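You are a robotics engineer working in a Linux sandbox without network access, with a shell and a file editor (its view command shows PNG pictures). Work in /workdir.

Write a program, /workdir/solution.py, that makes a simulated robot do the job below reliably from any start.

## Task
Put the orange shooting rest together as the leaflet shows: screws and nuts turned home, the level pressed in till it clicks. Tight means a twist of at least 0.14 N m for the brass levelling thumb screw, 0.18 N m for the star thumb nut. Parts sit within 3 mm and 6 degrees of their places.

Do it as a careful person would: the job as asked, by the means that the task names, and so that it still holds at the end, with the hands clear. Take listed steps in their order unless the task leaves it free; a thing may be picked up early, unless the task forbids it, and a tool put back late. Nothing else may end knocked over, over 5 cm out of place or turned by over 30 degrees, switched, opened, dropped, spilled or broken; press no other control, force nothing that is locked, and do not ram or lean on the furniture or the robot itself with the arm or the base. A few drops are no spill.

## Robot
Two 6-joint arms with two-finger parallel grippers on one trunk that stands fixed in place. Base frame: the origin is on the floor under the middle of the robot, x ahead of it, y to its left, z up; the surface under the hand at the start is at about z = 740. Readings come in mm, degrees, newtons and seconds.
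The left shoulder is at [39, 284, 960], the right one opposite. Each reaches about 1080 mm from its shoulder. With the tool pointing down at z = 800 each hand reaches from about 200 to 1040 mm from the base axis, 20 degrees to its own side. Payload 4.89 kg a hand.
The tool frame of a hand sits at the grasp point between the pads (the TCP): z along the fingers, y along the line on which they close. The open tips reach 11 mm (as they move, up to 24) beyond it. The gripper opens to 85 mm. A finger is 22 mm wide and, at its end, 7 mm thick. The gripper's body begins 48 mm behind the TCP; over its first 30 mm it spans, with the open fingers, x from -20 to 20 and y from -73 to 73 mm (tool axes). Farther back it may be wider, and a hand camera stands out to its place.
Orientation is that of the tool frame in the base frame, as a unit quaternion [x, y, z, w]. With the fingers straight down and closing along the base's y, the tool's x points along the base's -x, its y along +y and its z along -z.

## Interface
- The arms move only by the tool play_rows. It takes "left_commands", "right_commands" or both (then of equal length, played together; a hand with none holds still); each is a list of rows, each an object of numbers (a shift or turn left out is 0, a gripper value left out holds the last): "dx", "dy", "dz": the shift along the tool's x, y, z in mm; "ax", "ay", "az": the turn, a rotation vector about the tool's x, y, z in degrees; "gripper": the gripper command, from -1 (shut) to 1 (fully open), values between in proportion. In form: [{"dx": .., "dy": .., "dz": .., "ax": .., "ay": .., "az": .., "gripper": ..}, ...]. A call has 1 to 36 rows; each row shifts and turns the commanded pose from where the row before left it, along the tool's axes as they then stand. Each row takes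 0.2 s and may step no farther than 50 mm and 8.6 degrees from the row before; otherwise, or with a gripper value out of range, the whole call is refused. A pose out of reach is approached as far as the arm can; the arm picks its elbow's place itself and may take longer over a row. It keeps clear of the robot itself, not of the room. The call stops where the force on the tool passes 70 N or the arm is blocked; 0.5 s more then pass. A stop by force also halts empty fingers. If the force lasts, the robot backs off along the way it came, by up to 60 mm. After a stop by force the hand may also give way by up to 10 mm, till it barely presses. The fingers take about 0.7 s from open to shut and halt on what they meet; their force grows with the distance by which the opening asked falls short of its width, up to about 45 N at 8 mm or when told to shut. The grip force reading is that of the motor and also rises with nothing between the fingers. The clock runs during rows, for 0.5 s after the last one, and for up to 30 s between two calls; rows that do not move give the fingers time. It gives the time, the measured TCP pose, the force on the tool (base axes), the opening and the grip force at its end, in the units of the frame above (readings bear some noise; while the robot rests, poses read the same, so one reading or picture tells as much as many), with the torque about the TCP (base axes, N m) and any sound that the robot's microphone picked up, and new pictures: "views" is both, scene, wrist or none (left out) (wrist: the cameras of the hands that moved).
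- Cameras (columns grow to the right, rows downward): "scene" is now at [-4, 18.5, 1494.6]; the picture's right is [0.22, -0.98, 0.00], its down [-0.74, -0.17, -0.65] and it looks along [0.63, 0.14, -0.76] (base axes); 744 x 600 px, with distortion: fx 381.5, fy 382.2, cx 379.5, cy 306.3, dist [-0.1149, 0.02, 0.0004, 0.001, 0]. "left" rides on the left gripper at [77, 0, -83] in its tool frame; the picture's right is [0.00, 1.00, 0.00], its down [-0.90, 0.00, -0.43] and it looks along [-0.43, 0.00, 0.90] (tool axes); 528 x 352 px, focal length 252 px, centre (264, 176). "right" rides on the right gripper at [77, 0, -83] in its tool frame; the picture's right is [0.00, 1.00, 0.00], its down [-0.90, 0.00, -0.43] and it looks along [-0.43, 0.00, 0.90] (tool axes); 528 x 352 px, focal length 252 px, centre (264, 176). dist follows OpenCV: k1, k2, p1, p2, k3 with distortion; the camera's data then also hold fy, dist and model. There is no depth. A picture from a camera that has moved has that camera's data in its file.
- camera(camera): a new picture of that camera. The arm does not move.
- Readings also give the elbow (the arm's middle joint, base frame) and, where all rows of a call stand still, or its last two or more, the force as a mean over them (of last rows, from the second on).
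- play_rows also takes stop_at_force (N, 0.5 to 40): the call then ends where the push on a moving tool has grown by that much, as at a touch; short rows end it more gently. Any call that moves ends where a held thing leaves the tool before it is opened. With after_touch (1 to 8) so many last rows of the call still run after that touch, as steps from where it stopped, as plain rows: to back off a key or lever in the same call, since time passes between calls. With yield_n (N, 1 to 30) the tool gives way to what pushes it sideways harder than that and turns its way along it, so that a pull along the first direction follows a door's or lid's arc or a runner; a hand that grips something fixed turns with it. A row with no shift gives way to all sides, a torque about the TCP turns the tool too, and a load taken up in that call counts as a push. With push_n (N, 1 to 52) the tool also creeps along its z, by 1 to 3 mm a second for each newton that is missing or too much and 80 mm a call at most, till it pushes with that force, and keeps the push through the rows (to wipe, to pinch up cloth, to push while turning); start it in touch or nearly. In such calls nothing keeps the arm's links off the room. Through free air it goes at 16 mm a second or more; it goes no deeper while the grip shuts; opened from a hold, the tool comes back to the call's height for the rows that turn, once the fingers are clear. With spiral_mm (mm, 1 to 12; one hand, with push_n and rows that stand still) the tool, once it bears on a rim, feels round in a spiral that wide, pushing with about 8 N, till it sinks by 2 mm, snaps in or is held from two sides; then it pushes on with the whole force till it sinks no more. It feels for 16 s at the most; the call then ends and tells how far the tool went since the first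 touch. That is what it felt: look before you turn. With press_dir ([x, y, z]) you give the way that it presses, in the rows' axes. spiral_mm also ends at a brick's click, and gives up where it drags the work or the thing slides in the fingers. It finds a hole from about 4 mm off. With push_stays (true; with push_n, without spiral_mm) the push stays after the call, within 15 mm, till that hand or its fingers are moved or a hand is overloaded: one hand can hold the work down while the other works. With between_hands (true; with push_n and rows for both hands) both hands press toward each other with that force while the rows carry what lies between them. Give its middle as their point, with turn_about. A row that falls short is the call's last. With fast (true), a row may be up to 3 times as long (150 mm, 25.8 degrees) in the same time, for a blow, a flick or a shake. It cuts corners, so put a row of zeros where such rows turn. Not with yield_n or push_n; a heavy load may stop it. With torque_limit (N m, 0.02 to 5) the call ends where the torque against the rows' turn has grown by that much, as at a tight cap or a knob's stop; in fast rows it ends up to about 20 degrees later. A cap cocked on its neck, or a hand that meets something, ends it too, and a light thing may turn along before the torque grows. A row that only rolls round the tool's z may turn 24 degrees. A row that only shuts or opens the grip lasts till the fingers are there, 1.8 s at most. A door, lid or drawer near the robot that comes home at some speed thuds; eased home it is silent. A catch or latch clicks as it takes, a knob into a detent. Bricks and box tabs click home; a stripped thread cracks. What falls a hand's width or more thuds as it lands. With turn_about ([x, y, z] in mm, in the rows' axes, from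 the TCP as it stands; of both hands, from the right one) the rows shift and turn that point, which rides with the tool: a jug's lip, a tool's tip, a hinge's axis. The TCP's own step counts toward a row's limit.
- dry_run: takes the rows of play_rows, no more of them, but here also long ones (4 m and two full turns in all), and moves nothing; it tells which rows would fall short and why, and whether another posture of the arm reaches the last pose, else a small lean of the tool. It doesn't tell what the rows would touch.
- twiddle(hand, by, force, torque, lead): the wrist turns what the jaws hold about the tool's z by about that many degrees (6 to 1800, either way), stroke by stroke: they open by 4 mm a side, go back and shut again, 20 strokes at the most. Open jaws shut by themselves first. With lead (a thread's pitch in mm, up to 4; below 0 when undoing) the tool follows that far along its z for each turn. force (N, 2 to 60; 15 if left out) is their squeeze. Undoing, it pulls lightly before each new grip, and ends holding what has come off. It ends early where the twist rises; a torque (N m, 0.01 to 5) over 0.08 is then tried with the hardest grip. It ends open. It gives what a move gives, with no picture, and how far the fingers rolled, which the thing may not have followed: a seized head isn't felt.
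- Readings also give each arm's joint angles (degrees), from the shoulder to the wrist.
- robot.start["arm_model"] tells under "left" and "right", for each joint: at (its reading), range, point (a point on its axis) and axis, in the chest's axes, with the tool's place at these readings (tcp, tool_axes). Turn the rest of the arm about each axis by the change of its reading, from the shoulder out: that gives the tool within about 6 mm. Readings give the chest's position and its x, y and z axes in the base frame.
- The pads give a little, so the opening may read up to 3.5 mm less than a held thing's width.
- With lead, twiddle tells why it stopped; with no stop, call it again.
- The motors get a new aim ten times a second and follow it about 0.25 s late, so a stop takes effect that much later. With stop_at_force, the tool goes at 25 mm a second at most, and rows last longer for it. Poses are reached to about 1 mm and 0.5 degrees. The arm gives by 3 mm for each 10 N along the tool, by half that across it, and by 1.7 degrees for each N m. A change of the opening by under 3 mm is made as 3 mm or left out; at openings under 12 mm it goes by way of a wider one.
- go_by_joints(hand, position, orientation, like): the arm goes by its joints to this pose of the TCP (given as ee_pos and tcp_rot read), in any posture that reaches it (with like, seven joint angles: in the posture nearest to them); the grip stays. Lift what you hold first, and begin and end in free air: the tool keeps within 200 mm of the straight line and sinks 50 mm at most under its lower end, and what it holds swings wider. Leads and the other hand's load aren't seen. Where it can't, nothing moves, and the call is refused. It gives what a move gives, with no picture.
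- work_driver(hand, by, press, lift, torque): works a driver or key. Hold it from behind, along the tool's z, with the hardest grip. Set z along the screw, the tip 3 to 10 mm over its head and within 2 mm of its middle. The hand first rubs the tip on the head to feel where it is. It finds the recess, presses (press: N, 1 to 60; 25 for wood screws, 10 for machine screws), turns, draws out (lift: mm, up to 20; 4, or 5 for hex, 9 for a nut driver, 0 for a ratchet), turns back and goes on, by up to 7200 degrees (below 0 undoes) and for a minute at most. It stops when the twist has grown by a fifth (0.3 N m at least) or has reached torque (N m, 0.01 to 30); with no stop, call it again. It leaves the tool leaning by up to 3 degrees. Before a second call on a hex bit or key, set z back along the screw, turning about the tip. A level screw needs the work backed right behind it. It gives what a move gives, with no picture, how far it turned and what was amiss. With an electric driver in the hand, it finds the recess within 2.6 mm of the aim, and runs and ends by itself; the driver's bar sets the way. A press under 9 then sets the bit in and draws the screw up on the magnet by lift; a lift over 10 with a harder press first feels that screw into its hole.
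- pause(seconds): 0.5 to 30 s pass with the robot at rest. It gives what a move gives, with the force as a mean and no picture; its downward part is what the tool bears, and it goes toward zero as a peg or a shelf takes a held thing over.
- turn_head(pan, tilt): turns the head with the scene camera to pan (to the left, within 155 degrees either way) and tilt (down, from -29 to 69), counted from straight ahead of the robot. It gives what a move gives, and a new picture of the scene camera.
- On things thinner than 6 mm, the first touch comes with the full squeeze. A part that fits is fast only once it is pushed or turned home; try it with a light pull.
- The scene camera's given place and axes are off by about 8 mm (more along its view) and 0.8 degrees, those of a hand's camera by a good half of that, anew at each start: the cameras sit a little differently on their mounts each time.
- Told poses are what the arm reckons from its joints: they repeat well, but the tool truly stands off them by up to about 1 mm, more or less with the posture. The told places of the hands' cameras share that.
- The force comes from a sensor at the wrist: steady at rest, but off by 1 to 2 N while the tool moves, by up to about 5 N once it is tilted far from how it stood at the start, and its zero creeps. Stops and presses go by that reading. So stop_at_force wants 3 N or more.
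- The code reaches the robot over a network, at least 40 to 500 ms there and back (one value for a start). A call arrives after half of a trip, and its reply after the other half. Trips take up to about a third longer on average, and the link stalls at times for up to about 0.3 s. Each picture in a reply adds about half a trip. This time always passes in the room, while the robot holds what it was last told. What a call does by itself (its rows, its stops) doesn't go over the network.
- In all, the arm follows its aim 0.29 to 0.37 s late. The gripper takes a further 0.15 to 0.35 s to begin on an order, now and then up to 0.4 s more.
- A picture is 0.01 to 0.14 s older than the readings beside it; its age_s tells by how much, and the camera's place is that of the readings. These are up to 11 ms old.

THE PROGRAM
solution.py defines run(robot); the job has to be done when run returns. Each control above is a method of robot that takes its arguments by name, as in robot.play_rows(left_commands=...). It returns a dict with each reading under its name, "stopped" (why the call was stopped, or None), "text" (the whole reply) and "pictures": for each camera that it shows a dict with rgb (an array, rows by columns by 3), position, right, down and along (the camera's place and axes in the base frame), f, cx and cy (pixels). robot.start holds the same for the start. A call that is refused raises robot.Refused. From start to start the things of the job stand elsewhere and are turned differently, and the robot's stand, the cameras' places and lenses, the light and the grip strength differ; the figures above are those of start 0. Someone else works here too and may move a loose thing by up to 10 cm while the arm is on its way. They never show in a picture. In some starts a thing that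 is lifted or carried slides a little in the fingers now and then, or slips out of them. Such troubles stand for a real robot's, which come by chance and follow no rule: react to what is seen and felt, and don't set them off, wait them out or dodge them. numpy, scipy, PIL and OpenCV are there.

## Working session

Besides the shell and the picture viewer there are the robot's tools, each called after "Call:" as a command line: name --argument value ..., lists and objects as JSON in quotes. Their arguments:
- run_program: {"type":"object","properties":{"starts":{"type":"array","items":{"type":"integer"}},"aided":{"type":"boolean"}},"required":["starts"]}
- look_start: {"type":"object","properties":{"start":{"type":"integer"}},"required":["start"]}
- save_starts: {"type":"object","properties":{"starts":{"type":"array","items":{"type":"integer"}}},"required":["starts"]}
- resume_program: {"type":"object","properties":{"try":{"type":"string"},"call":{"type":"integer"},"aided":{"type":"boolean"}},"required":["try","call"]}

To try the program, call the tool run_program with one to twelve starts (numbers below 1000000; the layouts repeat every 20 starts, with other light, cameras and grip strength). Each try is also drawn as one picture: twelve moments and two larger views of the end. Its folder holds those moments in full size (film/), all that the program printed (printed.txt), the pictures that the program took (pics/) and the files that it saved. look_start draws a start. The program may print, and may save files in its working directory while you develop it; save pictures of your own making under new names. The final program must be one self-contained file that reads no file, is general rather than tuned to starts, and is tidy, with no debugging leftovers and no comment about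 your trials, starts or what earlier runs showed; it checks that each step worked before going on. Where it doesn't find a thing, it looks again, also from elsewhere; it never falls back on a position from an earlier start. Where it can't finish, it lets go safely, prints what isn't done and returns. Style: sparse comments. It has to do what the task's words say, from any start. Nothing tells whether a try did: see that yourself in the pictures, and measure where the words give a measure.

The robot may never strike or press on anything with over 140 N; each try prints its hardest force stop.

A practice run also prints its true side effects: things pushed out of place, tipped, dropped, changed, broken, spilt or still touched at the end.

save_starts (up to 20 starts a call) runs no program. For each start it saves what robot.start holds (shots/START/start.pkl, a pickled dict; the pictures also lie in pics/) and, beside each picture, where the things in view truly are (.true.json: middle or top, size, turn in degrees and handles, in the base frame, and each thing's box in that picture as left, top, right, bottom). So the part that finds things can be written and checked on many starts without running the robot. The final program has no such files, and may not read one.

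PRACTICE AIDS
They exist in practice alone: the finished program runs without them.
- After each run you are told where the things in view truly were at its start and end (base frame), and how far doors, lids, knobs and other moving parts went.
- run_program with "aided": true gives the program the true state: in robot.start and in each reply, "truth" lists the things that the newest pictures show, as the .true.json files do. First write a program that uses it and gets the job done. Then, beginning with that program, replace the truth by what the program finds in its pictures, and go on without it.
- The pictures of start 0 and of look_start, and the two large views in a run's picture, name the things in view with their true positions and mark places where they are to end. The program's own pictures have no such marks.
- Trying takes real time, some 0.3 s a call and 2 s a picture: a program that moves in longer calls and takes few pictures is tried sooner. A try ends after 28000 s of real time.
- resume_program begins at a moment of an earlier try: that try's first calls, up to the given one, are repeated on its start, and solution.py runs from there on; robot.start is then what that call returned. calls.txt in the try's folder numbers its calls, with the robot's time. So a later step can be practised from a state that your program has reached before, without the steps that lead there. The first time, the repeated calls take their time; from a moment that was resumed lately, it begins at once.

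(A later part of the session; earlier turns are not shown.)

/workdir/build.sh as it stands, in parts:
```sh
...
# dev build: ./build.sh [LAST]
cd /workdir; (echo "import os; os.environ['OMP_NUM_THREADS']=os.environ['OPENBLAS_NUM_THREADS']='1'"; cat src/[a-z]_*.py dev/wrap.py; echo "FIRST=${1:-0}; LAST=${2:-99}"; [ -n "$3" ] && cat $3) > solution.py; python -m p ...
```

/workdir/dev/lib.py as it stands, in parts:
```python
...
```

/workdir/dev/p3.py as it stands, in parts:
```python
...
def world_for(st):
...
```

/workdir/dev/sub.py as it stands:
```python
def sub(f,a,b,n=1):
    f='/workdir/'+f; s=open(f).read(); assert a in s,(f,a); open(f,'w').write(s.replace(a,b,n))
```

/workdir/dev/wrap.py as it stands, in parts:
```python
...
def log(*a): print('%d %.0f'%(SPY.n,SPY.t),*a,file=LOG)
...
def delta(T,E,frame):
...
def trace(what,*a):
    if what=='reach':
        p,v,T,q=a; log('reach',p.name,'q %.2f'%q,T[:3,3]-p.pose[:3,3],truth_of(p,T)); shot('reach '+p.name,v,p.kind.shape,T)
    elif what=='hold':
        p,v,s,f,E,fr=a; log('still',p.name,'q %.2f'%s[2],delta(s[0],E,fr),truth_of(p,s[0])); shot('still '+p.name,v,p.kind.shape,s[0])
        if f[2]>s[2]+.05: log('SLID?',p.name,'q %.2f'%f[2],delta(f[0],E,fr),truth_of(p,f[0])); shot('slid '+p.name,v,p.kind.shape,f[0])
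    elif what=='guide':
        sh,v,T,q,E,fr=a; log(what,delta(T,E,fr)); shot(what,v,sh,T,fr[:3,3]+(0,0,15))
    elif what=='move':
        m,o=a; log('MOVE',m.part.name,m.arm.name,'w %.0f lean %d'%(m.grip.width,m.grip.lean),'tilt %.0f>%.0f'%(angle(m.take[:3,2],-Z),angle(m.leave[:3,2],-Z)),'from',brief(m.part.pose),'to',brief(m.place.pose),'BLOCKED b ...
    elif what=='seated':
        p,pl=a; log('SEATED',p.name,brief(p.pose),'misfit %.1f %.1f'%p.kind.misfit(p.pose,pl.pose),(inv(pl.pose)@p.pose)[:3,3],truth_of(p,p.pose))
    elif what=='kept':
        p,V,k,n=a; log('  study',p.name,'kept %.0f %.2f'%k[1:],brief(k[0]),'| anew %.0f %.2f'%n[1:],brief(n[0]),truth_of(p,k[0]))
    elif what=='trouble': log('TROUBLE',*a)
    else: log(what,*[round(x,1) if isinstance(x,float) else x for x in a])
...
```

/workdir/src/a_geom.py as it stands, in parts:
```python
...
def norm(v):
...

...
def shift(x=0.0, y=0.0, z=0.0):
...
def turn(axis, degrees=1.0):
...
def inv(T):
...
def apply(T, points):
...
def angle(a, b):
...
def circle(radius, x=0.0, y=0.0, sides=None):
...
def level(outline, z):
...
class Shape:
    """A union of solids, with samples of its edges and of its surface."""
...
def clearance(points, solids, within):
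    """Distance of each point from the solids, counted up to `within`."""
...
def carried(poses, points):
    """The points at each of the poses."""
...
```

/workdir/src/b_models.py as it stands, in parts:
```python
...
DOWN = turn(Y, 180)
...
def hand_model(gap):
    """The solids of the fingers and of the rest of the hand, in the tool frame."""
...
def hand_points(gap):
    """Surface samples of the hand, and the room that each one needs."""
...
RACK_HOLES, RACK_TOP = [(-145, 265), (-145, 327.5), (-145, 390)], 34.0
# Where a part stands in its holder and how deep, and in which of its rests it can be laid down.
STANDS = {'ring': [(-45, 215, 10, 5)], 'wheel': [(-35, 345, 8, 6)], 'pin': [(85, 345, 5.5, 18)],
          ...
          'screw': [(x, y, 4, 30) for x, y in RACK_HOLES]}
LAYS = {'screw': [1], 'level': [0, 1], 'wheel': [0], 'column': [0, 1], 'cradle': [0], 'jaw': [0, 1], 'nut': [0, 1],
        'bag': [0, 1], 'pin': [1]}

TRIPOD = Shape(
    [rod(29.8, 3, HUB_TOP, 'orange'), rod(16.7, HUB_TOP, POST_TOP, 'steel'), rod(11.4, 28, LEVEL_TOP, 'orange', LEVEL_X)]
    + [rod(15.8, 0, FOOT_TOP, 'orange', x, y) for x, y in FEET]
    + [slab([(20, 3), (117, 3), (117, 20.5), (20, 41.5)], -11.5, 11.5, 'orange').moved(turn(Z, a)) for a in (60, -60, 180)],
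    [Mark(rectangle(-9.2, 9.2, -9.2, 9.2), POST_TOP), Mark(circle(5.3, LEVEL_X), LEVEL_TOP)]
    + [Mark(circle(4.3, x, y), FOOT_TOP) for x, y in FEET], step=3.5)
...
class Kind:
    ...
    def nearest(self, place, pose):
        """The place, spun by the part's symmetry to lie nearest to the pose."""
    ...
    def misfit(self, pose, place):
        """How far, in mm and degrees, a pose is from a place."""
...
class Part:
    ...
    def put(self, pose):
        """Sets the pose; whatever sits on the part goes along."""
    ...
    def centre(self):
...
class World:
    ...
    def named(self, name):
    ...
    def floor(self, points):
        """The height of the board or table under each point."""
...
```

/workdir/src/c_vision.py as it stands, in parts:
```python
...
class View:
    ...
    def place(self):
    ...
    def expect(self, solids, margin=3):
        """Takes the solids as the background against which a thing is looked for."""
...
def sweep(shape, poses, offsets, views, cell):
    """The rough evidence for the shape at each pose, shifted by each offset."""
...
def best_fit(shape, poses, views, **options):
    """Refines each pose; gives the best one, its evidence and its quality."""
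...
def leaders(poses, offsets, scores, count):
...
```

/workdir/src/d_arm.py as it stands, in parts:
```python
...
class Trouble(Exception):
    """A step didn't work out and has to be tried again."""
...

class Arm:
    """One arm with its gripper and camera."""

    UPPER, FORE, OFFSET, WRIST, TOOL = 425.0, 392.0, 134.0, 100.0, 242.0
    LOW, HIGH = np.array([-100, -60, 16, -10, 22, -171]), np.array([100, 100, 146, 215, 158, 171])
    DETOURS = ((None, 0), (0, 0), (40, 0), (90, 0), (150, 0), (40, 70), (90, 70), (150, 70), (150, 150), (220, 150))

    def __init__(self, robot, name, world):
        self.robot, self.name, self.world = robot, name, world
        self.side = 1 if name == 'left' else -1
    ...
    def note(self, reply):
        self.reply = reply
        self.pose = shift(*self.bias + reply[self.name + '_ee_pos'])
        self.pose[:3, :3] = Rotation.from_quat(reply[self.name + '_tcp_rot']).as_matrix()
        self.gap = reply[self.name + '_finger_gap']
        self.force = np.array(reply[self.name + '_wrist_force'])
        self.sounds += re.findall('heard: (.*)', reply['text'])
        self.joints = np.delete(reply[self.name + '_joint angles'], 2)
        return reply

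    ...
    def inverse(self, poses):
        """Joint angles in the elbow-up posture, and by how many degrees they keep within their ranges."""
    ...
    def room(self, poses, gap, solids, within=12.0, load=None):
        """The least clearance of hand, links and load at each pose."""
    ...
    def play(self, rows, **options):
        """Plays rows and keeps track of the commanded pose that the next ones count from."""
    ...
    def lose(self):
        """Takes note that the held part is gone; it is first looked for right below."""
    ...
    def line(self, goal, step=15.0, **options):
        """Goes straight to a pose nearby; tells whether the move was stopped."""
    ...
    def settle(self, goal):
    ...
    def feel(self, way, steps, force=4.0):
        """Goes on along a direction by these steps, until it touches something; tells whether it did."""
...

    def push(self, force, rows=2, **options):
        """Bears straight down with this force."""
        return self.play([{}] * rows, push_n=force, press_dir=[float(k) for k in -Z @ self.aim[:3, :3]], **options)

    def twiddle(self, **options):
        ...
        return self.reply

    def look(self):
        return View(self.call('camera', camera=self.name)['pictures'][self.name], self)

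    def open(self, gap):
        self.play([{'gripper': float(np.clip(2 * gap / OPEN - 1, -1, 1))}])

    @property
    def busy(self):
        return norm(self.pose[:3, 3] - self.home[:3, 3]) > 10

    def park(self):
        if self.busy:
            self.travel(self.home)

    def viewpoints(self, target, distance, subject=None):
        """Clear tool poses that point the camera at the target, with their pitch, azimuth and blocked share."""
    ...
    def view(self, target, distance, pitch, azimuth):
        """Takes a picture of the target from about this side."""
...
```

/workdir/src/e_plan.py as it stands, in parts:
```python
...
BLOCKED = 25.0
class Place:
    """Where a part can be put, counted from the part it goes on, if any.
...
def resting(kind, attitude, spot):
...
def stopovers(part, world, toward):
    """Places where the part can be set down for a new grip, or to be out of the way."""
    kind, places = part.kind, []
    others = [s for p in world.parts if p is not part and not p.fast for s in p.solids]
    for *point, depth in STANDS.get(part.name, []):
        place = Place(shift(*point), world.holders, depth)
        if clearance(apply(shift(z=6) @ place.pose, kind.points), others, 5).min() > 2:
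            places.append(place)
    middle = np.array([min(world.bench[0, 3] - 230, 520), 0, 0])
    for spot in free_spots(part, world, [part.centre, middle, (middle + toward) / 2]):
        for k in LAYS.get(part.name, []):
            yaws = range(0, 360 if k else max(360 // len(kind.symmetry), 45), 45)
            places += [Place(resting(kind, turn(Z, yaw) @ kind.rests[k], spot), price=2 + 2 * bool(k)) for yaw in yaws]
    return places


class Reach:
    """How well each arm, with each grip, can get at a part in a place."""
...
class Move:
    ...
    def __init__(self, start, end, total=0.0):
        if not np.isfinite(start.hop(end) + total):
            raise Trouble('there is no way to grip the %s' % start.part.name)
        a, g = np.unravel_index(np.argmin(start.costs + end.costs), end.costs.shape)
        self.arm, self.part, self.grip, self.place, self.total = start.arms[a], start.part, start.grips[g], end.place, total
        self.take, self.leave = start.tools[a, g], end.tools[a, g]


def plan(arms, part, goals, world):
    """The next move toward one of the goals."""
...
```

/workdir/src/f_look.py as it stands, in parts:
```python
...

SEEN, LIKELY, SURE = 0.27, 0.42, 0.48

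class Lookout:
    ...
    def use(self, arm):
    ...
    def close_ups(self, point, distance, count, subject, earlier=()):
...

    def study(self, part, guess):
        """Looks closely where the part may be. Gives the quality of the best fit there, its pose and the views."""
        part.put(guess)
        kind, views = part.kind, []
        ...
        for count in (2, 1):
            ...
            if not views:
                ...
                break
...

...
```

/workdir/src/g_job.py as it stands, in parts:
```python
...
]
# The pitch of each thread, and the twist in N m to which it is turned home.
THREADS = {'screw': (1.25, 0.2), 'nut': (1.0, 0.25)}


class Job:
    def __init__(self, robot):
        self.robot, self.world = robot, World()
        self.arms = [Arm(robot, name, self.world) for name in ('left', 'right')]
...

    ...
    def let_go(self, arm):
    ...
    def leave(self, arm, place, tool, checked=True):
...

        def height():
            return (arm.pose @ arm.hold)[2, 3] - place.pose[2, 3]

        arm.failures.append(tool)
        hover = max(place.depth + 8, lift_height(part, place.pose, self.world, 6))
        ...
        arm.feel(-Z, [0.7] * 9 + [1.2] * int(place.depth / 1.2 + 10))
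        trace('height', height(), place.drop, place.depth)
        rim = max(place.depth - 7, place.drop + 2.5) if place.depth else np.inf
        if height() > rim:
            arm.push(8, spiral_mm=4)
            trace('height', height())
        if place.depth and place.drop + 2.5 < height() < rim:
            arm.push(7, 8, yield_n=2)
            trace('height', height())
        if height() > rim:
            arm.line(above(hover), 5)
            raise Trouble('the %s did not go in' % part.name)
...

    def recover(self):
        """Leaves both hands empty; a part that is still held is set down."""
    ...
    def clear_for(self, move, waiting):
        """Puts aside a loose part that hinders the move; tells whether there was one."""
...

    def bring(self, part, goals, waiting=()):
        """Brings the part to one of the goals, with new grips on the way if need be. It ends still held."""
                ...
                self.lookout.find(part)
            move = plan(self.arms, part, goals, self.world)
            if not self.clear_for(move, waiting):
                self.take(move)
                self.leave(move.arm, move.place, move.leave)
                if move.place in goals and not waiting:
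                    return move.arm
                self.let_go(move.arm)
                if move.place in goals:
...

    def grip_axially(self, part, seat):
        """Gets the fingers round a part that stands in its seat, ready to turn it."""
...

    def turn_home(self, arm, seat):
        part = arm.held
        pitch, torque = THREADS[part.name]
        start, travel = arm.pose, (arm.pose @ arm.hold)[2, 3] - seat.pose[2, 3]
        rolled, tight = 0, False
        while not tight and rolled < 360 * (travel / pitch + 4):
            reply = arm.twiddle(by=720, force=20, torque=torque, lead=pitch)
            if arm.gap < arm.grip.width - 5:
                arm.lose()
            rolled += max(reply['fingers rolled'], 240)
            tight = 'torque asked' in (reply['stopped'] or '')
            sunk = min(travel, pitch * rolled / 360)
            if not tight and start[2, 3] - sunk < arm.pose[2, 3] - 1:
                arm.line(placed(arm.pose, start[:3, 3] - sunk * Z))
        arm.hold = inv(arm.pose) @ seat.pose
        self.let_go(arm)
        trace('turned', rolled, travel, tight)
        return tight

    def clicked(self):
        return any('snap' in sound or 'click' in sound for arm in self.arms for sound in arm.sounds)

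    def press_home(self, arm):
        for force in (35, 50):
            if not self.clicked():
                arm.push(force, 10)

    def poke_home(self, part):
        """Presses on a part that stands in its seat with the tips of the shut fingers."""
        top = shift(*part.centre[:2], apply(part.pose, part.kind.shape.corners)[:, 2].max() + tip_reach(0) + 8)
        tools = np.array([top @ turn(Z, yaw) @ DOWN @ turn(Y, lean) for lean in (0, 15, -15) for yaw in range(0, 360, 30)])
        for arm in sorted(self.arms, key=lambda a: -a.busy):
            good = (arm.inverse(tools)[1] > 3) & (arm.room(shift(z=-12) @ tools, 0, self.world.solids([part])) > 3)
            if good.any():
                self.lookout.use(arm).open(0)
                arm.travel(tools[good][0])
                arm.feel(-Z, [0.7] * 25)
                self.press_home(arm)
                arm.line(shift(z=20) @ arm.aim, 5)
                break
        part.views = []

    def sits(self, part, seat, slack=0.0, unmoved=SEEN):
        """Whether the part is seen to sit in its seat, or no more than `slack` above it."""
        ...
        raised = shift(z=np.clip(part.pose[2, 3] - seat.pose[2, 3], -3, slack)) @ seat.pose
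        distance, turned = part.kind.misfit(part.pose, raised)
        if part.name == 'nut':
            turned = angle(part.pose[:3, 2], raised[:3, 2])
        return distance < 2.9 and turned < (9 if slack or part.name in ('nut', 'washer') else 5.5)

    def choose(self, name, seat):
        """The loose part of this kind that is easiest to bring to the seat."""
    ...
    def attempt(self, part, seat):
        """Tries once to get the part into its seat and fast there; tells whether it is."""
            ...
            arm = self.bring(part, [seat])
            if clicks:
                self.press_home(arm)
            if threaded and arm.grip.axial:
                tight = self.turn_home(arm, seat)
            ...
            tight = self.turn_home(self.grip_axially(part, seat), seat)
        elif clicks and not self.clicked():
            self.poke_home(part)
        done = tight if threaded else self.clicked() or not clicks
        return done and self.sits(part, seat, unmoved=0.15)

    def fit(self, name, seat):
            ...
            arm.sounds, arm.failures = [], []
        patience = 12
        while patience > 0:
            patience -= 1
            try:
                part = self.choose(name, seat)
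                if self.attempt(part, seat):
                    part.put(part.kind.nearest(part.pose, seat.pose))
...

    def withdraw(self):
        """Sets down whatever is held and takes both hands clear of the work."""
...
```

```bash
cd /workdir/dev && python - <<'E'
from sub import sub
# arm
sub('src/d_arm.py','''class Arm:
''','''class NoGrip(Trouble):
    """A part lies where the fingers can't take it."""


class Arm:
''')
sub('src/d_arm.py',"""        self.force = np.array(reply[self.name + '_wrist_force'])
""","""        self.torque = np.array(reply[self.name + '_wrist_torque'])
""")
sub('src/d_arm.py',"""    def push(self, force, rows=2, **options):
        \"\"\"Bears straight down with this force.\"\"\"
        return self.play([{}] * rows, push_n=force, press_dir=[float(k) for k in -Z @ self.aim[:3, :3]], **options)
""","""    def push(self, force, count=2, way=np.zeros(3), **options):
        \"\"\"Bears straight down with this force for some rows, which may take it along a way.\"\"\"
        rows = self.rows([shift(*way * k / count) @ self.aim for k in range(1, count + 1)]) if way.any() else [{}] * count
        self.play(rows, push_n=force, press_dir=[float(k) for k in -Z @ self.aim[:3, :3]], **options)
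""")
# plan
sub('src/e_plan.py',"raise Trouble('there is no way to grip the %s' % start.part.name)","raise NoGrip('there is no way to grip the %s' % start.part.name)")
open('/workdir/src/e_plan.py','a').write('''

def fingertip_poses(part, leans):
    """Poses of the shut hand with its tips on the middle of the part's top."""
    points = apply(part.pose, part.kind.points)
    away = norm((points - part.centre)[:, :2])
    top = np.r_[part.centre[:2], points[away < away.min() + 8, 2].max()]
    tools = np.array([turn(Z, yaw) @ turn(Y, lean) @ DOWN @ turn(Z, roll)
                      for lean in leans for yaw in range(0, 360, 30) for roll in range(0, 360 if lean else 1, 90)])
    corners = carried(tools, Shape(hand_model(0)[0]).corners)
    lowest = corners[..., 2:] < corners[..., 2:].min(1, keepdims=True) + 0.1
    tools[:, :3, 3] = top - (corners * lowest).sum(1) / lowest.sum(1)
    return tools


def first_clear(arms, tools, shifts, solids):
    """The first of the poses that an arm can hold, with shut fingers, at each of the shifts; or None."""
    found = []
    for arm in arms:
        good = np.min([arm.inverse(shift(*s) @ tools)[1] for s in shifts], 0) > 3
        for s in shifts:
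            if good.any():
                good[good] = arm.room(shift(*s) @ tools[good], 0, solids, 3) > 1.5
        found += [(i, arm) for i in np.nonzero(good)[0][:1]]
    return min(((arm, tools[i]) for i, arm in sorted(found, key=lambda f: f[0])), key=lambda f: 0, default=None)


def plan_drag(arms, part, world):
    """An arm, the pose of its finger tips on the part, and a way along which to drag the part into the open."""
    solids, points = world.solids([part]), apply(shift(z=1.5) @ part.pose, part.kind.points)
    points = points[clearance(points, solids, 1) > 0]
    ways = np.vstack([level(circle(length, sides=16), 0) for length in (35, 70, 105)])
    openness = np.min([clearance(part.centre + ways + z * Z, solids[3:], 80) for z in (3, 30, 60, 100)], 0)
    tools = fingertip_poses(part, (0, 20, 35, 50))
    tools = tools[clearance(carried(shift(z=3) @ tools, hand_points(0)[0]), part.solids, 2).min(1) > 0]
    for way in ways[np.argsort(norm(ways) / 4 - openness)]:
        steps = np.linspace(0, 1, int(norm(way) / 6))[:, None] * way
        if clearance(points + steps[:, None], solids, 1).min() > -1:
            choice = first_clear(arms, tools, [*steps[::2], way, 14 * Z, way + 14 * Z], solids)
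            spot = part.centre + way
            end = Place(resting(part.kind, part.pose, (*spot[:2], world.floor(spot))))
            if choice and Reach(arms, part, end, world).costs.min() < BLOCKED:
                return *choice, way
    raise Trouble('the %s can be neither gripped nor dragged' % part.name)
''')
sub('src/e_plan.py',"""        found += [(i, arm) for i in np.nonzero(good)[0][:1]]
    return min(((arm, tools[i]) for i, arm in sorted(found, key=lambda f: f[0])), key=lambda f: 0, default=None)
""","""        found += [(i, arm, tools[i]) for i in np.nonzero(good)[0][:1]]
    return min(found, key=lambda f: f[0])[1:] if found else None
""")
# look
sub('src/f_look.py','''    def study(self, part, guess):''','''    def find_base(self):
        """Looks where the tripod base stands, in case it has been pushed."""
        base = self.world.base
        views = [view.expect(self.world.solids([base])) for view in self.close_ups(base.centre, 280, 3, base)]
        if views:
            poses = np.array([base.pose @ turn(Z, yaw) for yaw in range(-20, 21, 2)])
            offsets = np.mgrid[-51:52:3, -51:52:3, :1].reshape(3, -1).T
            starts = [base.pose] + leaders(poses, offsets, sweep(TRIPOD, poses, offsets, views, 3), 2)
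            pose, _, quality = best_fit(TRIPOD, starts, views, spread=(3, 3, 0.1, 0.02, 0.02, 2), frame=base.pose)
            trace('guide', TRIPOD, views[-1], pose, quality, base.pose, base.pose)
            if quality > SEEN:
                base.put(pose)

    def study(self, part, guess):''')
# job
sub('src/g_job.py',"""# The pitch of each thread, and the twist in N m to which it is turned home.
THREADS = {'screw': (1.25, 0.2), 'nut': (1.0, 0.25)}""","""# The pitch of each thread, the twist in N m to which it is turned home, and the degrees turned between checks.
THREADS = {'screw': (1.25, 0.2, 720), 'nut': (1.0, 0.25, 240)}""")
sub('src/g_job.py',"""        def height():
            return (arm.pose @ arm.hold)[2, 3] - place.pose[2, 3]

""","")
sub('src/g_job.py',"""        trace('height', height(), place.drop, place.depth)
        rim = max(place.depth - 7, place.drop + 2.5) if place.depth else np.inf
        if height() > rim:
            arm.push(8, spiral_mm=4)
            trace('height', height())
        if place.depth and place.drop + 2.5 < height() < rim:
            arm.push(7, 8, yield_n=2)
            trace('height', height())
        if height() > rim:
""","""        trace('height', arm.height_over(place), place.drop, place.depth)
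        rim = max(place.depth - 7, place.drop + 2.5) if place.depth else np.inf
        if arm.height_over(place) > rim:
            arm.push(8, 6)
            trace('height', arm.height_over(place))
        if arm.height_over(place) > rim:
            arm.push(8, spiral_mm=4)
            trace('height', arm.height_over(place))
        if place.depth and place.drop + 2.5 < arm.height_over(place) < rim:
            arm.push(7, 8, yield_n=2)
            trace('height', arm.height_over(place))
        if arm.height_over(place) > rim:
""")
sub('src/d_arm.py',"""    @property
    def busy(self):""","""    def height_over(self, place):
        \"\"\"How far the held part is above a place.\"\"\"
        return (self.pose @ self.hold)[2, 3] - place.pose[2, 3]

    @property
    def busy(self):""")
sub('src/g_job.py',"""            move = plan(self.arms, part, goals, self.world)
            if not self.clear_for(move, waiting):
""","""            try:
                move = plan(self.arms, part, goals, self.world)
            except NoGrip:
                self.drag(part)
                continue
            if not self.clear_for(move, waiting):
""")
sub('src/g_job.py',"""    def bring(self, part, goals, waiting=()):""","""    def touch(self, arm, tool):
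        \"\"\"Lowers the shut finger tips to a little past this pose; tells whether they met something.\"\"\"
        self.lookout.use(arm).open(0)
        arm.travel(shift(z=12) @ tool)
        arm.settle(shift(z=5) @ tool)
        return arm.feel(-Z, [0.5] * 15, 3.5)

    def drag(self, part):
        arm, tool, way = plan_drag(self.arms, part, self.world)
        trace('drag', part.name, arm.name, way, angle(tool[:3, 2], -Z))
        if self.touch(arm, tool):
            arm.push(6, int(norm(way) / 3), way)
        else:
            arm.line(shift(*way) @ arm.aim, 3, stop_at_force=15)
        part.put(shift(*(arm.pose - tool)[:2, 3]) @ part.pose)
        arm.line(shift(z=16) @ arm.aim, 4)

    def bring(self, part, goals, waiting=()):""")
s=open('/workdir/src/g_job.py').read()
a=s.index("    def turn_home("); b=s.index("    def clicked(")
s=s[:a]+'''    def turn_home(self, arm, seat):
        """Turns the part down its thread, keeping the fingers where they belong; tells whether it got tight."""
        part = arm.held
        pitch, torque, stint = THREADS[part.name]
        home = apply(seat.pose, arm.grip.pose[:3, 3]) + 1.5 * Z
        travel = np.clip(arm.height_over(seat), 0, seat.drop + 1)
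        rolled, tight, undone = 0, False, False
        while not tight and rolled < 360 * (seat.drop / pitch + 4):
            reply = arm.twiddle(by=stint, force=20, torque=torque, lead=pitch)
            if arm.gap < arm.grip.width - 5:
                arm.lose()
            rolled += max(reply['fingers rolled'], 120)
            left = max(0, travel - pitch * rolled / 360)
            astray = home + left * Z - arm.pose[:3, 3]
            # Fingers that have sunk too low may have caught on something else.
            tight = 'torque asked' in (reply['stopped'] or '') and astray[2] < 2.5
            if tight and left > 3 and not undone:
                arm.twiddle(by=-min(rolled + 240, 1800), force=45, lead=-pitch)
                rolled, tight, undone = 0, False, True
            elif not tight and (abs(astray[2]) > 1.5 or norm(astray[:2]) > 2.5):
                arm.line(shift(*astray * (0.6, 0.6, 1)) @ arm.pose)
        arm.hold = inv(arm.pose) @ seat.pose
        self.let_go(arm)
        trace('turned', rolled, travel, tight)
        return tight

    def wedge_home(self, arm, seat):
        """Pushes the held bag down between the jaws, and away from a rail that it lands on."""
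        across = seat.pose[:3, 1]
        for force in (20, 30, 40):
            unloaded = arm.torque
            arm.push(force, 10)
            trace('height', arm.height_over(seat))
            if arm.height_over(seat) < 1.5:
                return
            borne = 1000 * np.cross(Z, arm.torque - unloaded) @ across / force
            arm.line(shift(z=2.5) @ arm.pose)
            arm.line(shift(*-across * np.clip(borne / 12, -1.5, 1.5)) @ arm.aim)
        arm.push(20, 6)

'''+s[b:]
a=s.index("    def poke_home("); b=s.index("    def sits(")
s=s[:a]+'''    def poke_home(self, part):
        """Presses on a part that stands in its seat with the tips of the shut fingers."""
        choice = first_clear(self.arms, fingertip_poses(part, (0, 15)), (-3 * Z, 12 * Z), self.world.solids([part]))
        if not choice:
            raise Trouble('there is no room to press on the %s' % part.name)
        arm, tool = choice
        self.touch(arm, tool)
        self.press_home(arm)
        arm.line(shift(z=20) @ arm.aim, 5)
        part.views = []

'''+s[b:]
open('/workdir/src/g_job.py','w').write(s)
sub('src/g_job.py',"""        distance, turned = part.kind.misfit(part.pose, raised)
        if part.name == 'nut':
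            turned = angle(part.pose[:3, 2], raised[:3, 2])
        return distance < 2.9 and turned < (9 if slack or part.name in ('nut', 'washer') else 5.5)
""","""        if part.name in THREADS:
            off = part.pose[:3, 3] - raised[:3, 3]
            return norm(off[:2]) < 6 and abs(off[2]) < 2.9 and angle(part.pose[:3, 2], raised[:3, 2]) < 9
        distance, turned = part.kind.misfit(part.pose, raised)
        return distance < 2.9 and turned < (9 if slack or part.name == 'washer' else 5.5)
""")
sub('src/g_job.py',"""            if clicks:
                self.press_home(arm)
""","""            if clicks and arm.grip.lean < 40:
                self.press_home(arm)
            if part.name == 'bag':
                self.wedge_home(arm, seat)
""")
sub('src/g_job.py',"""        elif clicks and not self.clicked():
            self.poke_home(part)
""","""        if clicks and not self.clicked() and self.sits(part, seat, seat.drop + 2):
            self.poke_home(part)
""")
sub('src/g_job.py',"""        patience = 12
        while patience > 0:
            patience -= 1
            try:
                part = self.choose(name, seat)
""","""        patience = PATIENCE
        while patience > 0:
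            try:
                if patience < PATIENCE:
                    self.lookout.find_base()
                patience -= 1
                part = self.choose(name, seat)
""")
sub('src/g_job.py',"""

class Job:""","""PATIENCE = 12


class Job:""")
sub('dev/wrap.py',"log(what,delta(T,E,fr));","log(what,delta(T,E,fr),'q %.2f'%q if q else '');")
E
sed -n '/def attempt/,/def withdraw/p' ../src/g_job.py; grep -n "\.force" ../src/*.py ../dev/wrap.py
```

```text
    def attempt(self, part, seat):
        """Tries once to get the part into its seat and fast there; tells whether it is."""
        threaded, clicks, tight = part.name in THREADS, part.name == 'level', False
        if not self.sits(part, seat, seat.drop + 2 if threaded or clicks else 0):
            arm = self.bring(part, [seat])
            if clicks and arm.grip.lean < 40:
                self.press_home(arm)
            if part.name == 'bag':
                self.wedge_home(arm, seat)
            if threaded and arm.grip.axial:
                tight = self.turn_home(arm, seat)
            else:
                self.let_go(arm)
        elif threaded:
            tight = self.turn_home(self.grip_axially(part, seat), seat)
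        if clicks and not self.clicked() and self.sits(part, seat, seat.drop + 2):
            self.poke_home(part)
        done = tight if threaded else self.clicked() or not clicks
        return done and self.sits(part, seat, unmoved=0.15)

    def fit(self, name, seat):
        """Does one step of the leaflet."""
        for arm in self.arms:
            arm.sounds, arm.failures = [], []
        patience = PATIENCE
        while patience > 0:
            try:
                if patience < PATIENCE:
                    self.lookout.find_base()
                patience -= 1
                part = self.choose(name, seat)
                if self.attempt(part, seat):
                    part.put(part.kind.nearest(part.pose, seat.pose))
                    part.fast = True
                    seat.parent.riders.append(part)
                    return
            except Trouble as trouble:
                trace('trouble', trouble)
                patience -= 5 * isinstance(trouble, Lost)
                self.recover()
                for other in self.world.parts:
                    other.views = []
        raise Trouble('the %s would not go into its place' % name)

    def withdraw(self):
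```

```bash
cd /workdir/dev && python - <<'E'
from sub import sub
s=open('/workdir/src/g_job.py').read()
a=s.index("    def attempt("); b=s.index("    def withdraw(")
s=s[:a]+'''    def attempt(self, part, seat):
        """Tries once to get the part into its seat and fast there; tells whether it is."""
        threaded, clicks = part.name in THREADS, part.name == 'level'
        slack = seat.drop + 2 if threaded or clicks else 0
        if not self.sits(part, seat, slack):
            for arm in self.arms:
                arm.sounds = []
            arm = self.bring(part, [seat])
            if threaded and arm.grip.axial:
                return self.turn_home(arm, seat) and self.sits(part, seat, unmoved=GLIMPSED)
            if clicks and arm.grip.lean < 40:
                self.press_home(arm)
            if part.name == 'bag':
                self.wedge_home(arm, seat)
            self.let_go(arm)
            if not self.sits(part, seat, slack, unmoved=GLIMPSED):
                return False
        if threaded:
            return self.turn_home(self.grip_axially(part, seat), seat) and self.sits(part, seat, unmoved=GLIMPSED)
        if clicks and not self.clicked():
            self.poke_home(part)
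            return self.clicked() and self.sits(part, seat, unmoved=GLIMPSED)
        return True

    def fit(self, name, seat):
        """Does one step of the leaflet."""
        for arm in self.arms:
            arm.failures = []
        losses = 0
        for number in range(12):
            try:
                if number:
                    self.lookout.find_base()
                part = self.choose(name, seat)
                if self.attempt(part, seat):
                    part.put(part.kind.nearest(part.pose, seat.pose))
                    part.fast = True
                    seat.parent.riders.append(part)
                    return
            except Trouble as trouble:
                trace('trouble', trouble)
                losses += isinstance(trouble, Lost)
                if losses > 1:
                    raise
                self.recover()
                for other in self.world.parts:
                    other.views = []
        raise Trouble('the %s would not go into its place' % name)

'''+s[b:]
s=s.replace("PATIENCE = 12\n","")
open('/workdir/src/g_job.py','w').write(s)
sub('src/f_look.py',"SEEN, LIKELY, SURE = 0.27, 0.42, 0.48","GLIMPSED, SEEN, LIKELY, SURE = 0.15, 0.27, 0.42, 0.48")
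E
cat > p4.py <<'E'
from p3 import *
# drag planning for parts dropped round the tripod
rng=np.random.default_rng(int(sys.argv[3]) if len(sys.argv)>3 else 0)
st=int(sys.argv[1]); name=sys.argv[2]
J=world_for(st); W=J.world
for n,seat in J.seats:
    if n==name: break
    p=[p for p in W.named(n) if not p.fast][0]; p.put(seat.pose); p.fast=True; seat.parent.riders.append(p)
p=W.named(name)[0]; k=0
while k<14:
    xy=rng.uniform(-110,110,2); 
    if norm(xy)>120: continue
    r=rng.integers(len(p.kind.rests))
    T=resting(p.kind,turn(Z,rng.uniform(0,360))@p.kind.rests[r],apply(W.bench,(*xy,0)))
    if clearance(apply(shift(z=1)@T,p.kind.points),W.solids([p]),2).min()<0: continue
    k+=1; p.put(T); t=time.time(); out=''
    for i in range(3):
        try: m=plan(J.arms,p,[seat],W); out+='ok %.0f'%m.total; break
        except NoGrip:
            try: a,tool,way=plan_drag(J.arms,p,W); out+='drag %s %s tilt %.0f; '%(a.name[0],way[:2].round(),angle(tool[:3,2],-Z)); p.put(shift(*way)@p.pose)
            except Trouble as e: out+='FAIL'; break
    print(name,r,xy.round(),out,'%.0fs'%(time.time()-t),flush=True)
E
(python p4.py 0 washer; python p4.py 14 ring ) > /tmp/a.txt & (python p4.py 4 nut; python p4.py 7 jaw) > /tmp/b.txt; wait; cat /tmp/a.txt /tmp/b.txt | grep -v "\] ok"; grep -c "\] ok" /tmp/a.txt /tmp/b.txt
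```

```text
washer 0 [91. 23.] FAIL 5s
washer 0 [10. 96.] drag l [-50.  50.] tilt 35; ok 16 6s
washer 0 [80.  9.] FAIL 3s
washer 0 [ -17. -104.] drag l [-75. -75.] tilt 35; ok 16 5s
washer 0 [-26. 109.] drag l [14. 33.] tilt 35; ok 16 5s
washer 0 [-24. -80.] drag l [-75. -75.] tilt 35; ok 16 5s
washer 0 [ 86. -60.] drag l [ 25. -25.] tilt 0; ok 16 5s
washer 0 [-57.  83.] drag l [-33.  14.] tilt 35; ok 16 5s
washer 0 [-36. -77.] drag r [-41. -98.] tilt 35; ok 16 5s
washer 0 [ 65. -59.] FAIL 3s
washer 0 [-21. -66.] drag l [-75. -75.] tilt 50; ok 16 5s
washer 0 [-66.  97.] drag l [ 0. 35.] tilt 20; ok 16 6s
nut 2 [50. 10.] FAIL 1s
nut 0 [-60.  27.] FAIL 2s
nut 0 [ 63. -57.] FAIL 1s
nut 2 [-97. -36.] drag l [-106.    0.] tilt 0; ok 16 1s
nut 0 [ 65. -59.] drag r [ 50. -50.] tilt 20; ok 14 1s
nut 2 [ 97. -30.] drag r [ 25. -25.] tilt 35; ok 31 5s
jaw 2 [50. 10.] FAIL 1s
jaw 4 [-103.   51.] drag l [27. 65.] tilt 20; drag l [25. 25.] tilt 0; drag l [35.  0.] tilt 0;  6s
jaw 4 [-26. 109.] drag l [-14.  33.] tilt 20; drag l [33. 14.] tilt 0; drag l [-33. -14.] tilt 0;  6s
jaw 4 [-80.  49.] drag l [ 0. 35.] tilt 20; drag l [-25.  25.] tilt 0; drag l [ 25. -25.] tilt 0;  9s
jaw 2 [-3. 86.] drag l [-75.  75.] tilt 50; ok 17 1s
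jaw 2 [-97. -36.] drag l [-41. -98.] tilt 0; ok 18 1s
jaw 4 [-21. -66.] drag l [-75. -75.] tilt 35; drag l [-25. -25.] tilt 0; drag l [-33.  14.] tilt 0;  12s
jaw 3 [ 97. -30.] FAIL 1s
jaw 3 [99. -9.] FAIL 1s
jaw 4 [-85.  50.] drag l [ 0. 35.] tilt 20; drag l [14. 33.] tilt 20; drag l [25. 25.] tilt 20;  6s
/tmp/a.txt:16
/tmp/b.txt:12
```

```bash
cd /workdir/dev && cat > p5.py <<'E'
from p3 import *
st=int(sys.argv[1]); name=sys.argv[2]; r=int(sys.argv[3]); xy=tuple(map(float,sys.argv[4:6]))
J=world_for(st); W=world=J.world
for n,seat in J.seats:
    if n==name: break
    p=[p for p in W.named(n) if not p.fast][0]; p.put(seat.pose); p.fast=True; seat.parent.riders.append(p)
part=W.named(name)[0]; part.put(resting(part.kind,part.kind.rests[r],apply(W.bench,(*xy,0))))
names={id(s):q.name for q in W.parts for s in q.solids}; names.update({id(s):'fix%d'%i for i,s in enumerate(W.fixed)})
solids=W.solids([part]); tools=fingertip_poses(part,(0,20,35,50))
own=clearance(carried(shift(z=3)@tools,hand_points(0)[0]),part.solids,2).min(1)>0
for a in J.arms:
    ik=a.inverse(tools)[1]>3; room=a.room(tools,0,solids,5)
    print(a.name,'own',own.sum(),'ik',ik.sum(),'room',(room>1.5).sum(),'all',(own&ik&(room>1.5)).sum(),'best room',room[ik&own].max())
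    i=np.argmax(np.where(ik&own,room,-99)); print(tools[i][:3,2],sorted((round(float(a.room(tools[i:i+1],0,[s],5)[0]),1),names[id(s)]) for s in solids)[:3])
E
python p5.py 0 washer 0 91 23; python p5.py 0 washer 0 80 9;  python p5.py 0 washer 0 65 -59; python p5.py 4 nut 0 -60 27; python p5.py 4 nut 2 50 10
```

```text
left own 156 ik 125 room 4 all 4 best room 2.999854519460314
[-0.   -0.57 -0.82] [(3.0, 'fix2'), (3.5, 'fix1'), (5.0, 'bag')]
right own 156 ik 78 room 0 all 0 best room -0.46554603995639354
[-0.29  0.5  -0.82] [(-0.5, 'cradle'), (1.5, 'fix11'), (3.0, 'fix2')]
left own 156 ik 131 room 1 all 1 best room 1.8793689042876167
[-0.   -0.77 -0.64] [(1.9, 'fix2'), (2.4, 'fix1'), (2.9, 'screw')]
right own 156 ik 81 room 0 all 0 best room -1.935597082160939
[ 0.    0.57 -0.82] [(-1.9, 'cradle'), (2.2, 'wheel'), (3.0, 'fix2')]
left own 156 ik 127 room 0 all 0 best room 1.2868936169552398
[-0.17  0.3  -0.94] [(1.3, 'base'), (2.5, 'screw'), (3.0, 'fix2')]
right own 156 ik 105 room 0 all 0 best room 1.2868936169552398
[-0.17  0.3  -0.94] [(1.3, 'base'), (2.5, 'screw'), (3.0, 'fix2')]
left own 156 ik 110 room 14 all 12 best room 4.706984208107315
[ 0.66 -0.38 -0.64] [(4.7, 'wheel'), (5.0, 'bag'), (5.0, 'bag')]
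right own 156 ik 113 room 14 all 13 best room 4.706984208107315
[ 0.66 -0.38 -0.64] [(4.7, 'wheel'), (5.0, 'bag'), (5.0, 'bag')]
left own 156 ik 56 room 0 all 0 best room -5.910668619430567
[-0.   -0.77 -0.64] [(-5.9, 'cradle'), (-5.0, 'wheel'), (-4.1, 'jaw')]
right own 156 ik 78 room 2 all 0 best room -5.39181828301821
[ 0.    0.34 -0.94] [(-5.4, 'cradle'), (-5.4, 'cradle'), (-4.5, 'jaw')]
```

```bash
cd /workdir/dev && python - <<'E'
from sub import sub
s=open('/workdir/src/e_plan.py').read()
a=s.index("def plan_drag(")
s=s[:a]+'''def plan_drag(arms, part, world):
    """An arm, the pose of its finger tips on the part, and a way along which to drag the part into the open."""
    solids, points = world.solids([part]), apply(shift(z=1.5) @ part.pose, part.kind.points)
    points = points[clearance(points, solids, 1) > 0]
    ways = np.vstack([level(circle(length, sides=24), 0) for length in (25, 60, 100)])
    openness = np.min([clearance(part.centre + ways + z * Z, solids[3:], 80) for z in (3, 30, 60, 100)], 0)
    tools = fingertip_poses(part, (0, 15, 30, 45, 57))
    tools = tools[clearance(carried(shift(z=3) @ tools, hand_points(0)[0]), part.solids, 2).min(1) > 0]
    tools = tools[np.any([arm.room(tools, 0, solids, 3) > 1 for arm in arms], 0)]
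    possible = []
    for way in ways[np.argsort(norm(ways) / 4 - openness)]:
        steps = np.linspace(0, 1, int(norm(way) / 6))[:, None] * way
        if len(tools) and clearance(points + steps[:, None], solids, 1).min() > -1:
            if choice := first_clear(arms, tools, [way, *steps[::2], 14 * Z, way + 14 * Z], solids):
                possible.append((*choice, way))
                spot = part.centre + way
                end = Place(resting(part.kind, part.pose, (*spot[:2], world.floor(spot))))
                if Reach(arms, part, end, world).costs.min() < BLOCKED:
                    return possible[-1]
    if not possible:
        raise Trouble('the %s can be neither gripped nor dragged' % part.name)
    return possible[0]
'''
s=s.replace("for yaw in range(0, 360, 30) for roll in range(0, 360 if lean else 1, 90)])","for yaw in range(0, 360, 15) for roll in range(0, 360 if lean else 1, 90)])").replace("0, solids, 3) > 1.5","0, solids, 3) > 1")
s=s.replace("""        for k in LAYS.get(part.name, []):
            yaws = range(0, 360 if k else max(360 // len(kind.symmetry), 45), 45)
            places += [Place(resting(kind, turn(Z, yaw) @ kind.rests[k], spot), price=2 + 2 * bool(k)) for yaw in yaws]
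""","""        for tilt in LAYS.get(part.name, []):
            yaws = range(0, 360 if tilt else max(360 // len(kind.symmetry), 45), 45)
            attitudes = [turn(Z, yaw) @ turn(Y, tilt) for yaw in yaws]
            places += [Place(resting(kind, attitude, spot), price=4 if tilt else 2) for attitude in attitudes]
""").replace("attitudes = [turn(Z, yaw) @ turn(Y, tilt)","lying = [turn(Z, yaw) @ turn(Y, tilt)").replace("for attitude in attitudes]","for attitude in lying]")
open('/workdir/src/e_plan.py','w').write(s)
sub('src/b_models.py',"""# Where a part stands in its holder and how deep, and in which of its rests it can be laid down.""","""# Where a part stands in its holder and how deep, and the tilts at which it can be laid down.""")
sub('src/b_models.py',"""LAYS = {'screw': [1], 'level': [0, 1], 'wheel': [0], 'column': [0, 1], 'cradle': [0], 'jaw': [0, 1], 'nut': [0, 1],
        'bag': [0, 1], 'pin': [1]}""","""LAYS = {'screw': [72], 'level': [0, 90], 'wheel': [0], 'column': [0, 77], 'cradle': [0], 'jaw': [0, 90, -55],
        'nut': [0, -90], 'bag': [0], 'pin': [85]}""")
E
(python p4.py 0 washer; python p4.py 4 nut ) > /tmp/a.txt & (python p4.py 7 jaw) > /tmp/b.txt; wait; cat /tmp/a.txt /tmp/b.txt | grep -v "\] ok"; grep -c "\] ok" /tmp/a.txt /tmp/b.txt
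```

```text
washer 0 [91. 23.] drag l [13. 22.] tilt 30; ok 16 6s
washer 0 [10. 96.] drag l [-43.  43.] tilt 30; ok 16 6s
washer 0 [80.  9.] drag l [ 0. 25.] tilt 45; drag l [22. 13.] tilt 30; ok 16 9s
washer 0 [ -17. -104.] drag l [-71. -71.] tilt 30; ok 16 5s
washer 0 [-26. 109.] drag l [-6. 24.] tilt 30; ok 16 6s
washer 0 [-24. -80.] drag r [-50. -87.] tilt 45; ok 16 5s
washer 0 [ 86. -60.] drag l [ 18. -18.] tilt 0; ok 16 5s
washer 0 [-57.  83.] drag l [-24.   6.] tilt 30; ok 16 5s
washer 0 [-36. -77.] drag r [-71. -71.] tilt 30; ok 16 6s
washer 0 [ 65. -59.] FAIL 2s
washer 0 [-21. -66.] drag l [-50. -87.] tilt 45; ok 16 6s
washer 0 [-66.  97.] drag l [-18. -18.] tilt 15; ok 16 6s
nut 2 [50. 10.] FAIL 1s
nut 0 [-60.  27.] FAIL 4s
nut 0 [ 63. -57.] drag r [ 52. -30.] tilt 45; ok 14 1s
nut 2 [-97. -36.] drag l [  -0. -100.] tilt 0; ok 18 1s
nut 0 [ 65. -59.] drag r [18. 18.] tilt 30; ok 18 1s
nut 2 [ 97. -30.] drag r [24. -6.] tilt 57; ok 31 5s
jaw 2 [50. 10.] FAIL 1s
jaw 4 [-103.   51.] drag l [30. 52.] tilt 15; drag l [-25.   0.] tilt 0; drag l [ 22. -13.] tilt 0;  14s
jaw 4 [-26. 109.] drag l [-6. 24.] tilt 15; drag l [22. 13.] tilt 0; drag l [-24.  -6.] tilt 0;  10s
jaw 4 [-80.  49.] drag l [ 0. 25.] tilt 15; drag l [-6. 24.] tilt 0; drag l [  6. -24.] tilt 0;  14s
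jaw 2 [-3. 86.] drag l [-71.  71.] tilt 45; ok 17 2s
jaw 2 [-97. -36.] drag l [-26. -97.] tilt 0; ok 18 3s
jaw 4 [-21. -66.] drag r [-71. -71.] tilt 45; drag l [-18. -18.] tilt 0; drag l [-25.   0.] tilt 0;  21s
jaw 3 [ 97. -30.] drag r [ -0. -25.] tilt 15; drag r [ 13. -22.] tilt 0; drag r [-13.  22.] tilt 0;  6s
jaw 3 [99. -9.] drag r [ 13. -22.] tilt 45; drag r [-13. -22.] tilt 15; drag r [ 13. -22.] tilt 0;  5s
jaw 4 [-85.  50.] drag l [-16.  58.] tilt 15; drag l [ 18. -18.] tilt 0; drag l [30. 52.] tilt 15;  12s
/tmp/a.txt:10
/tmp/b.txt:4
```

```bash
cd /workdir && cat build.sh && wc -l src/*.py dev/wrap.py && ls dev && ls | head -50
```

```text
#!/bin/bash
# dev build: ./build.sh [LAST]
cd /workdir; (echo "import os; os.environ['OMP_NUM_THREADS']=os.environ['OPENBLAS_NUM_THREADS']='1'"; cat src/[a-z]_*.py dev/wrap.py; echo "FIRST=${1:-0}; LAST=${2:-99}"; [ -n "$3" ] && cat $3) > solution.py; python -m py_compile solution.py && echo built
   260 src/a_geom.py
   279 src/b_models.py
   387 src/c_vision.py
   272 src/d_arm.py
   206 src/e_plan.py
   178 src/f_look.py
   423 src/g_job.py
   105 dev/wrap.py
  2110 total
base.py
cal.pkl
calls.py
data.py
dbg.py
e1.py
e2.py
e3.py
e4.py
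e5.py
e6.py
fits.pkl
hs.py
lg.sh
lib.py
m1.py
m2.pkl
m2.py
m3.py
m4.pkl
m4.py
m5.pkl
m5.py
m6.py
measure.py
mont.py
moved.py
p1.py
p2.py
p3.py
p4.py
p5.py
q1.py
q2.py
q3.py
slides.py
sub.py
sum.sh
t1.py
t2.py
t3.py
t4.py
t5.py
t6.py
t7.py
t8.py
t9.py
tones.pkl
tw.py
wrap.py
x1.py
__pycache__
build.sh
dev
pics
runs
shots
solution.py
src
start0
```

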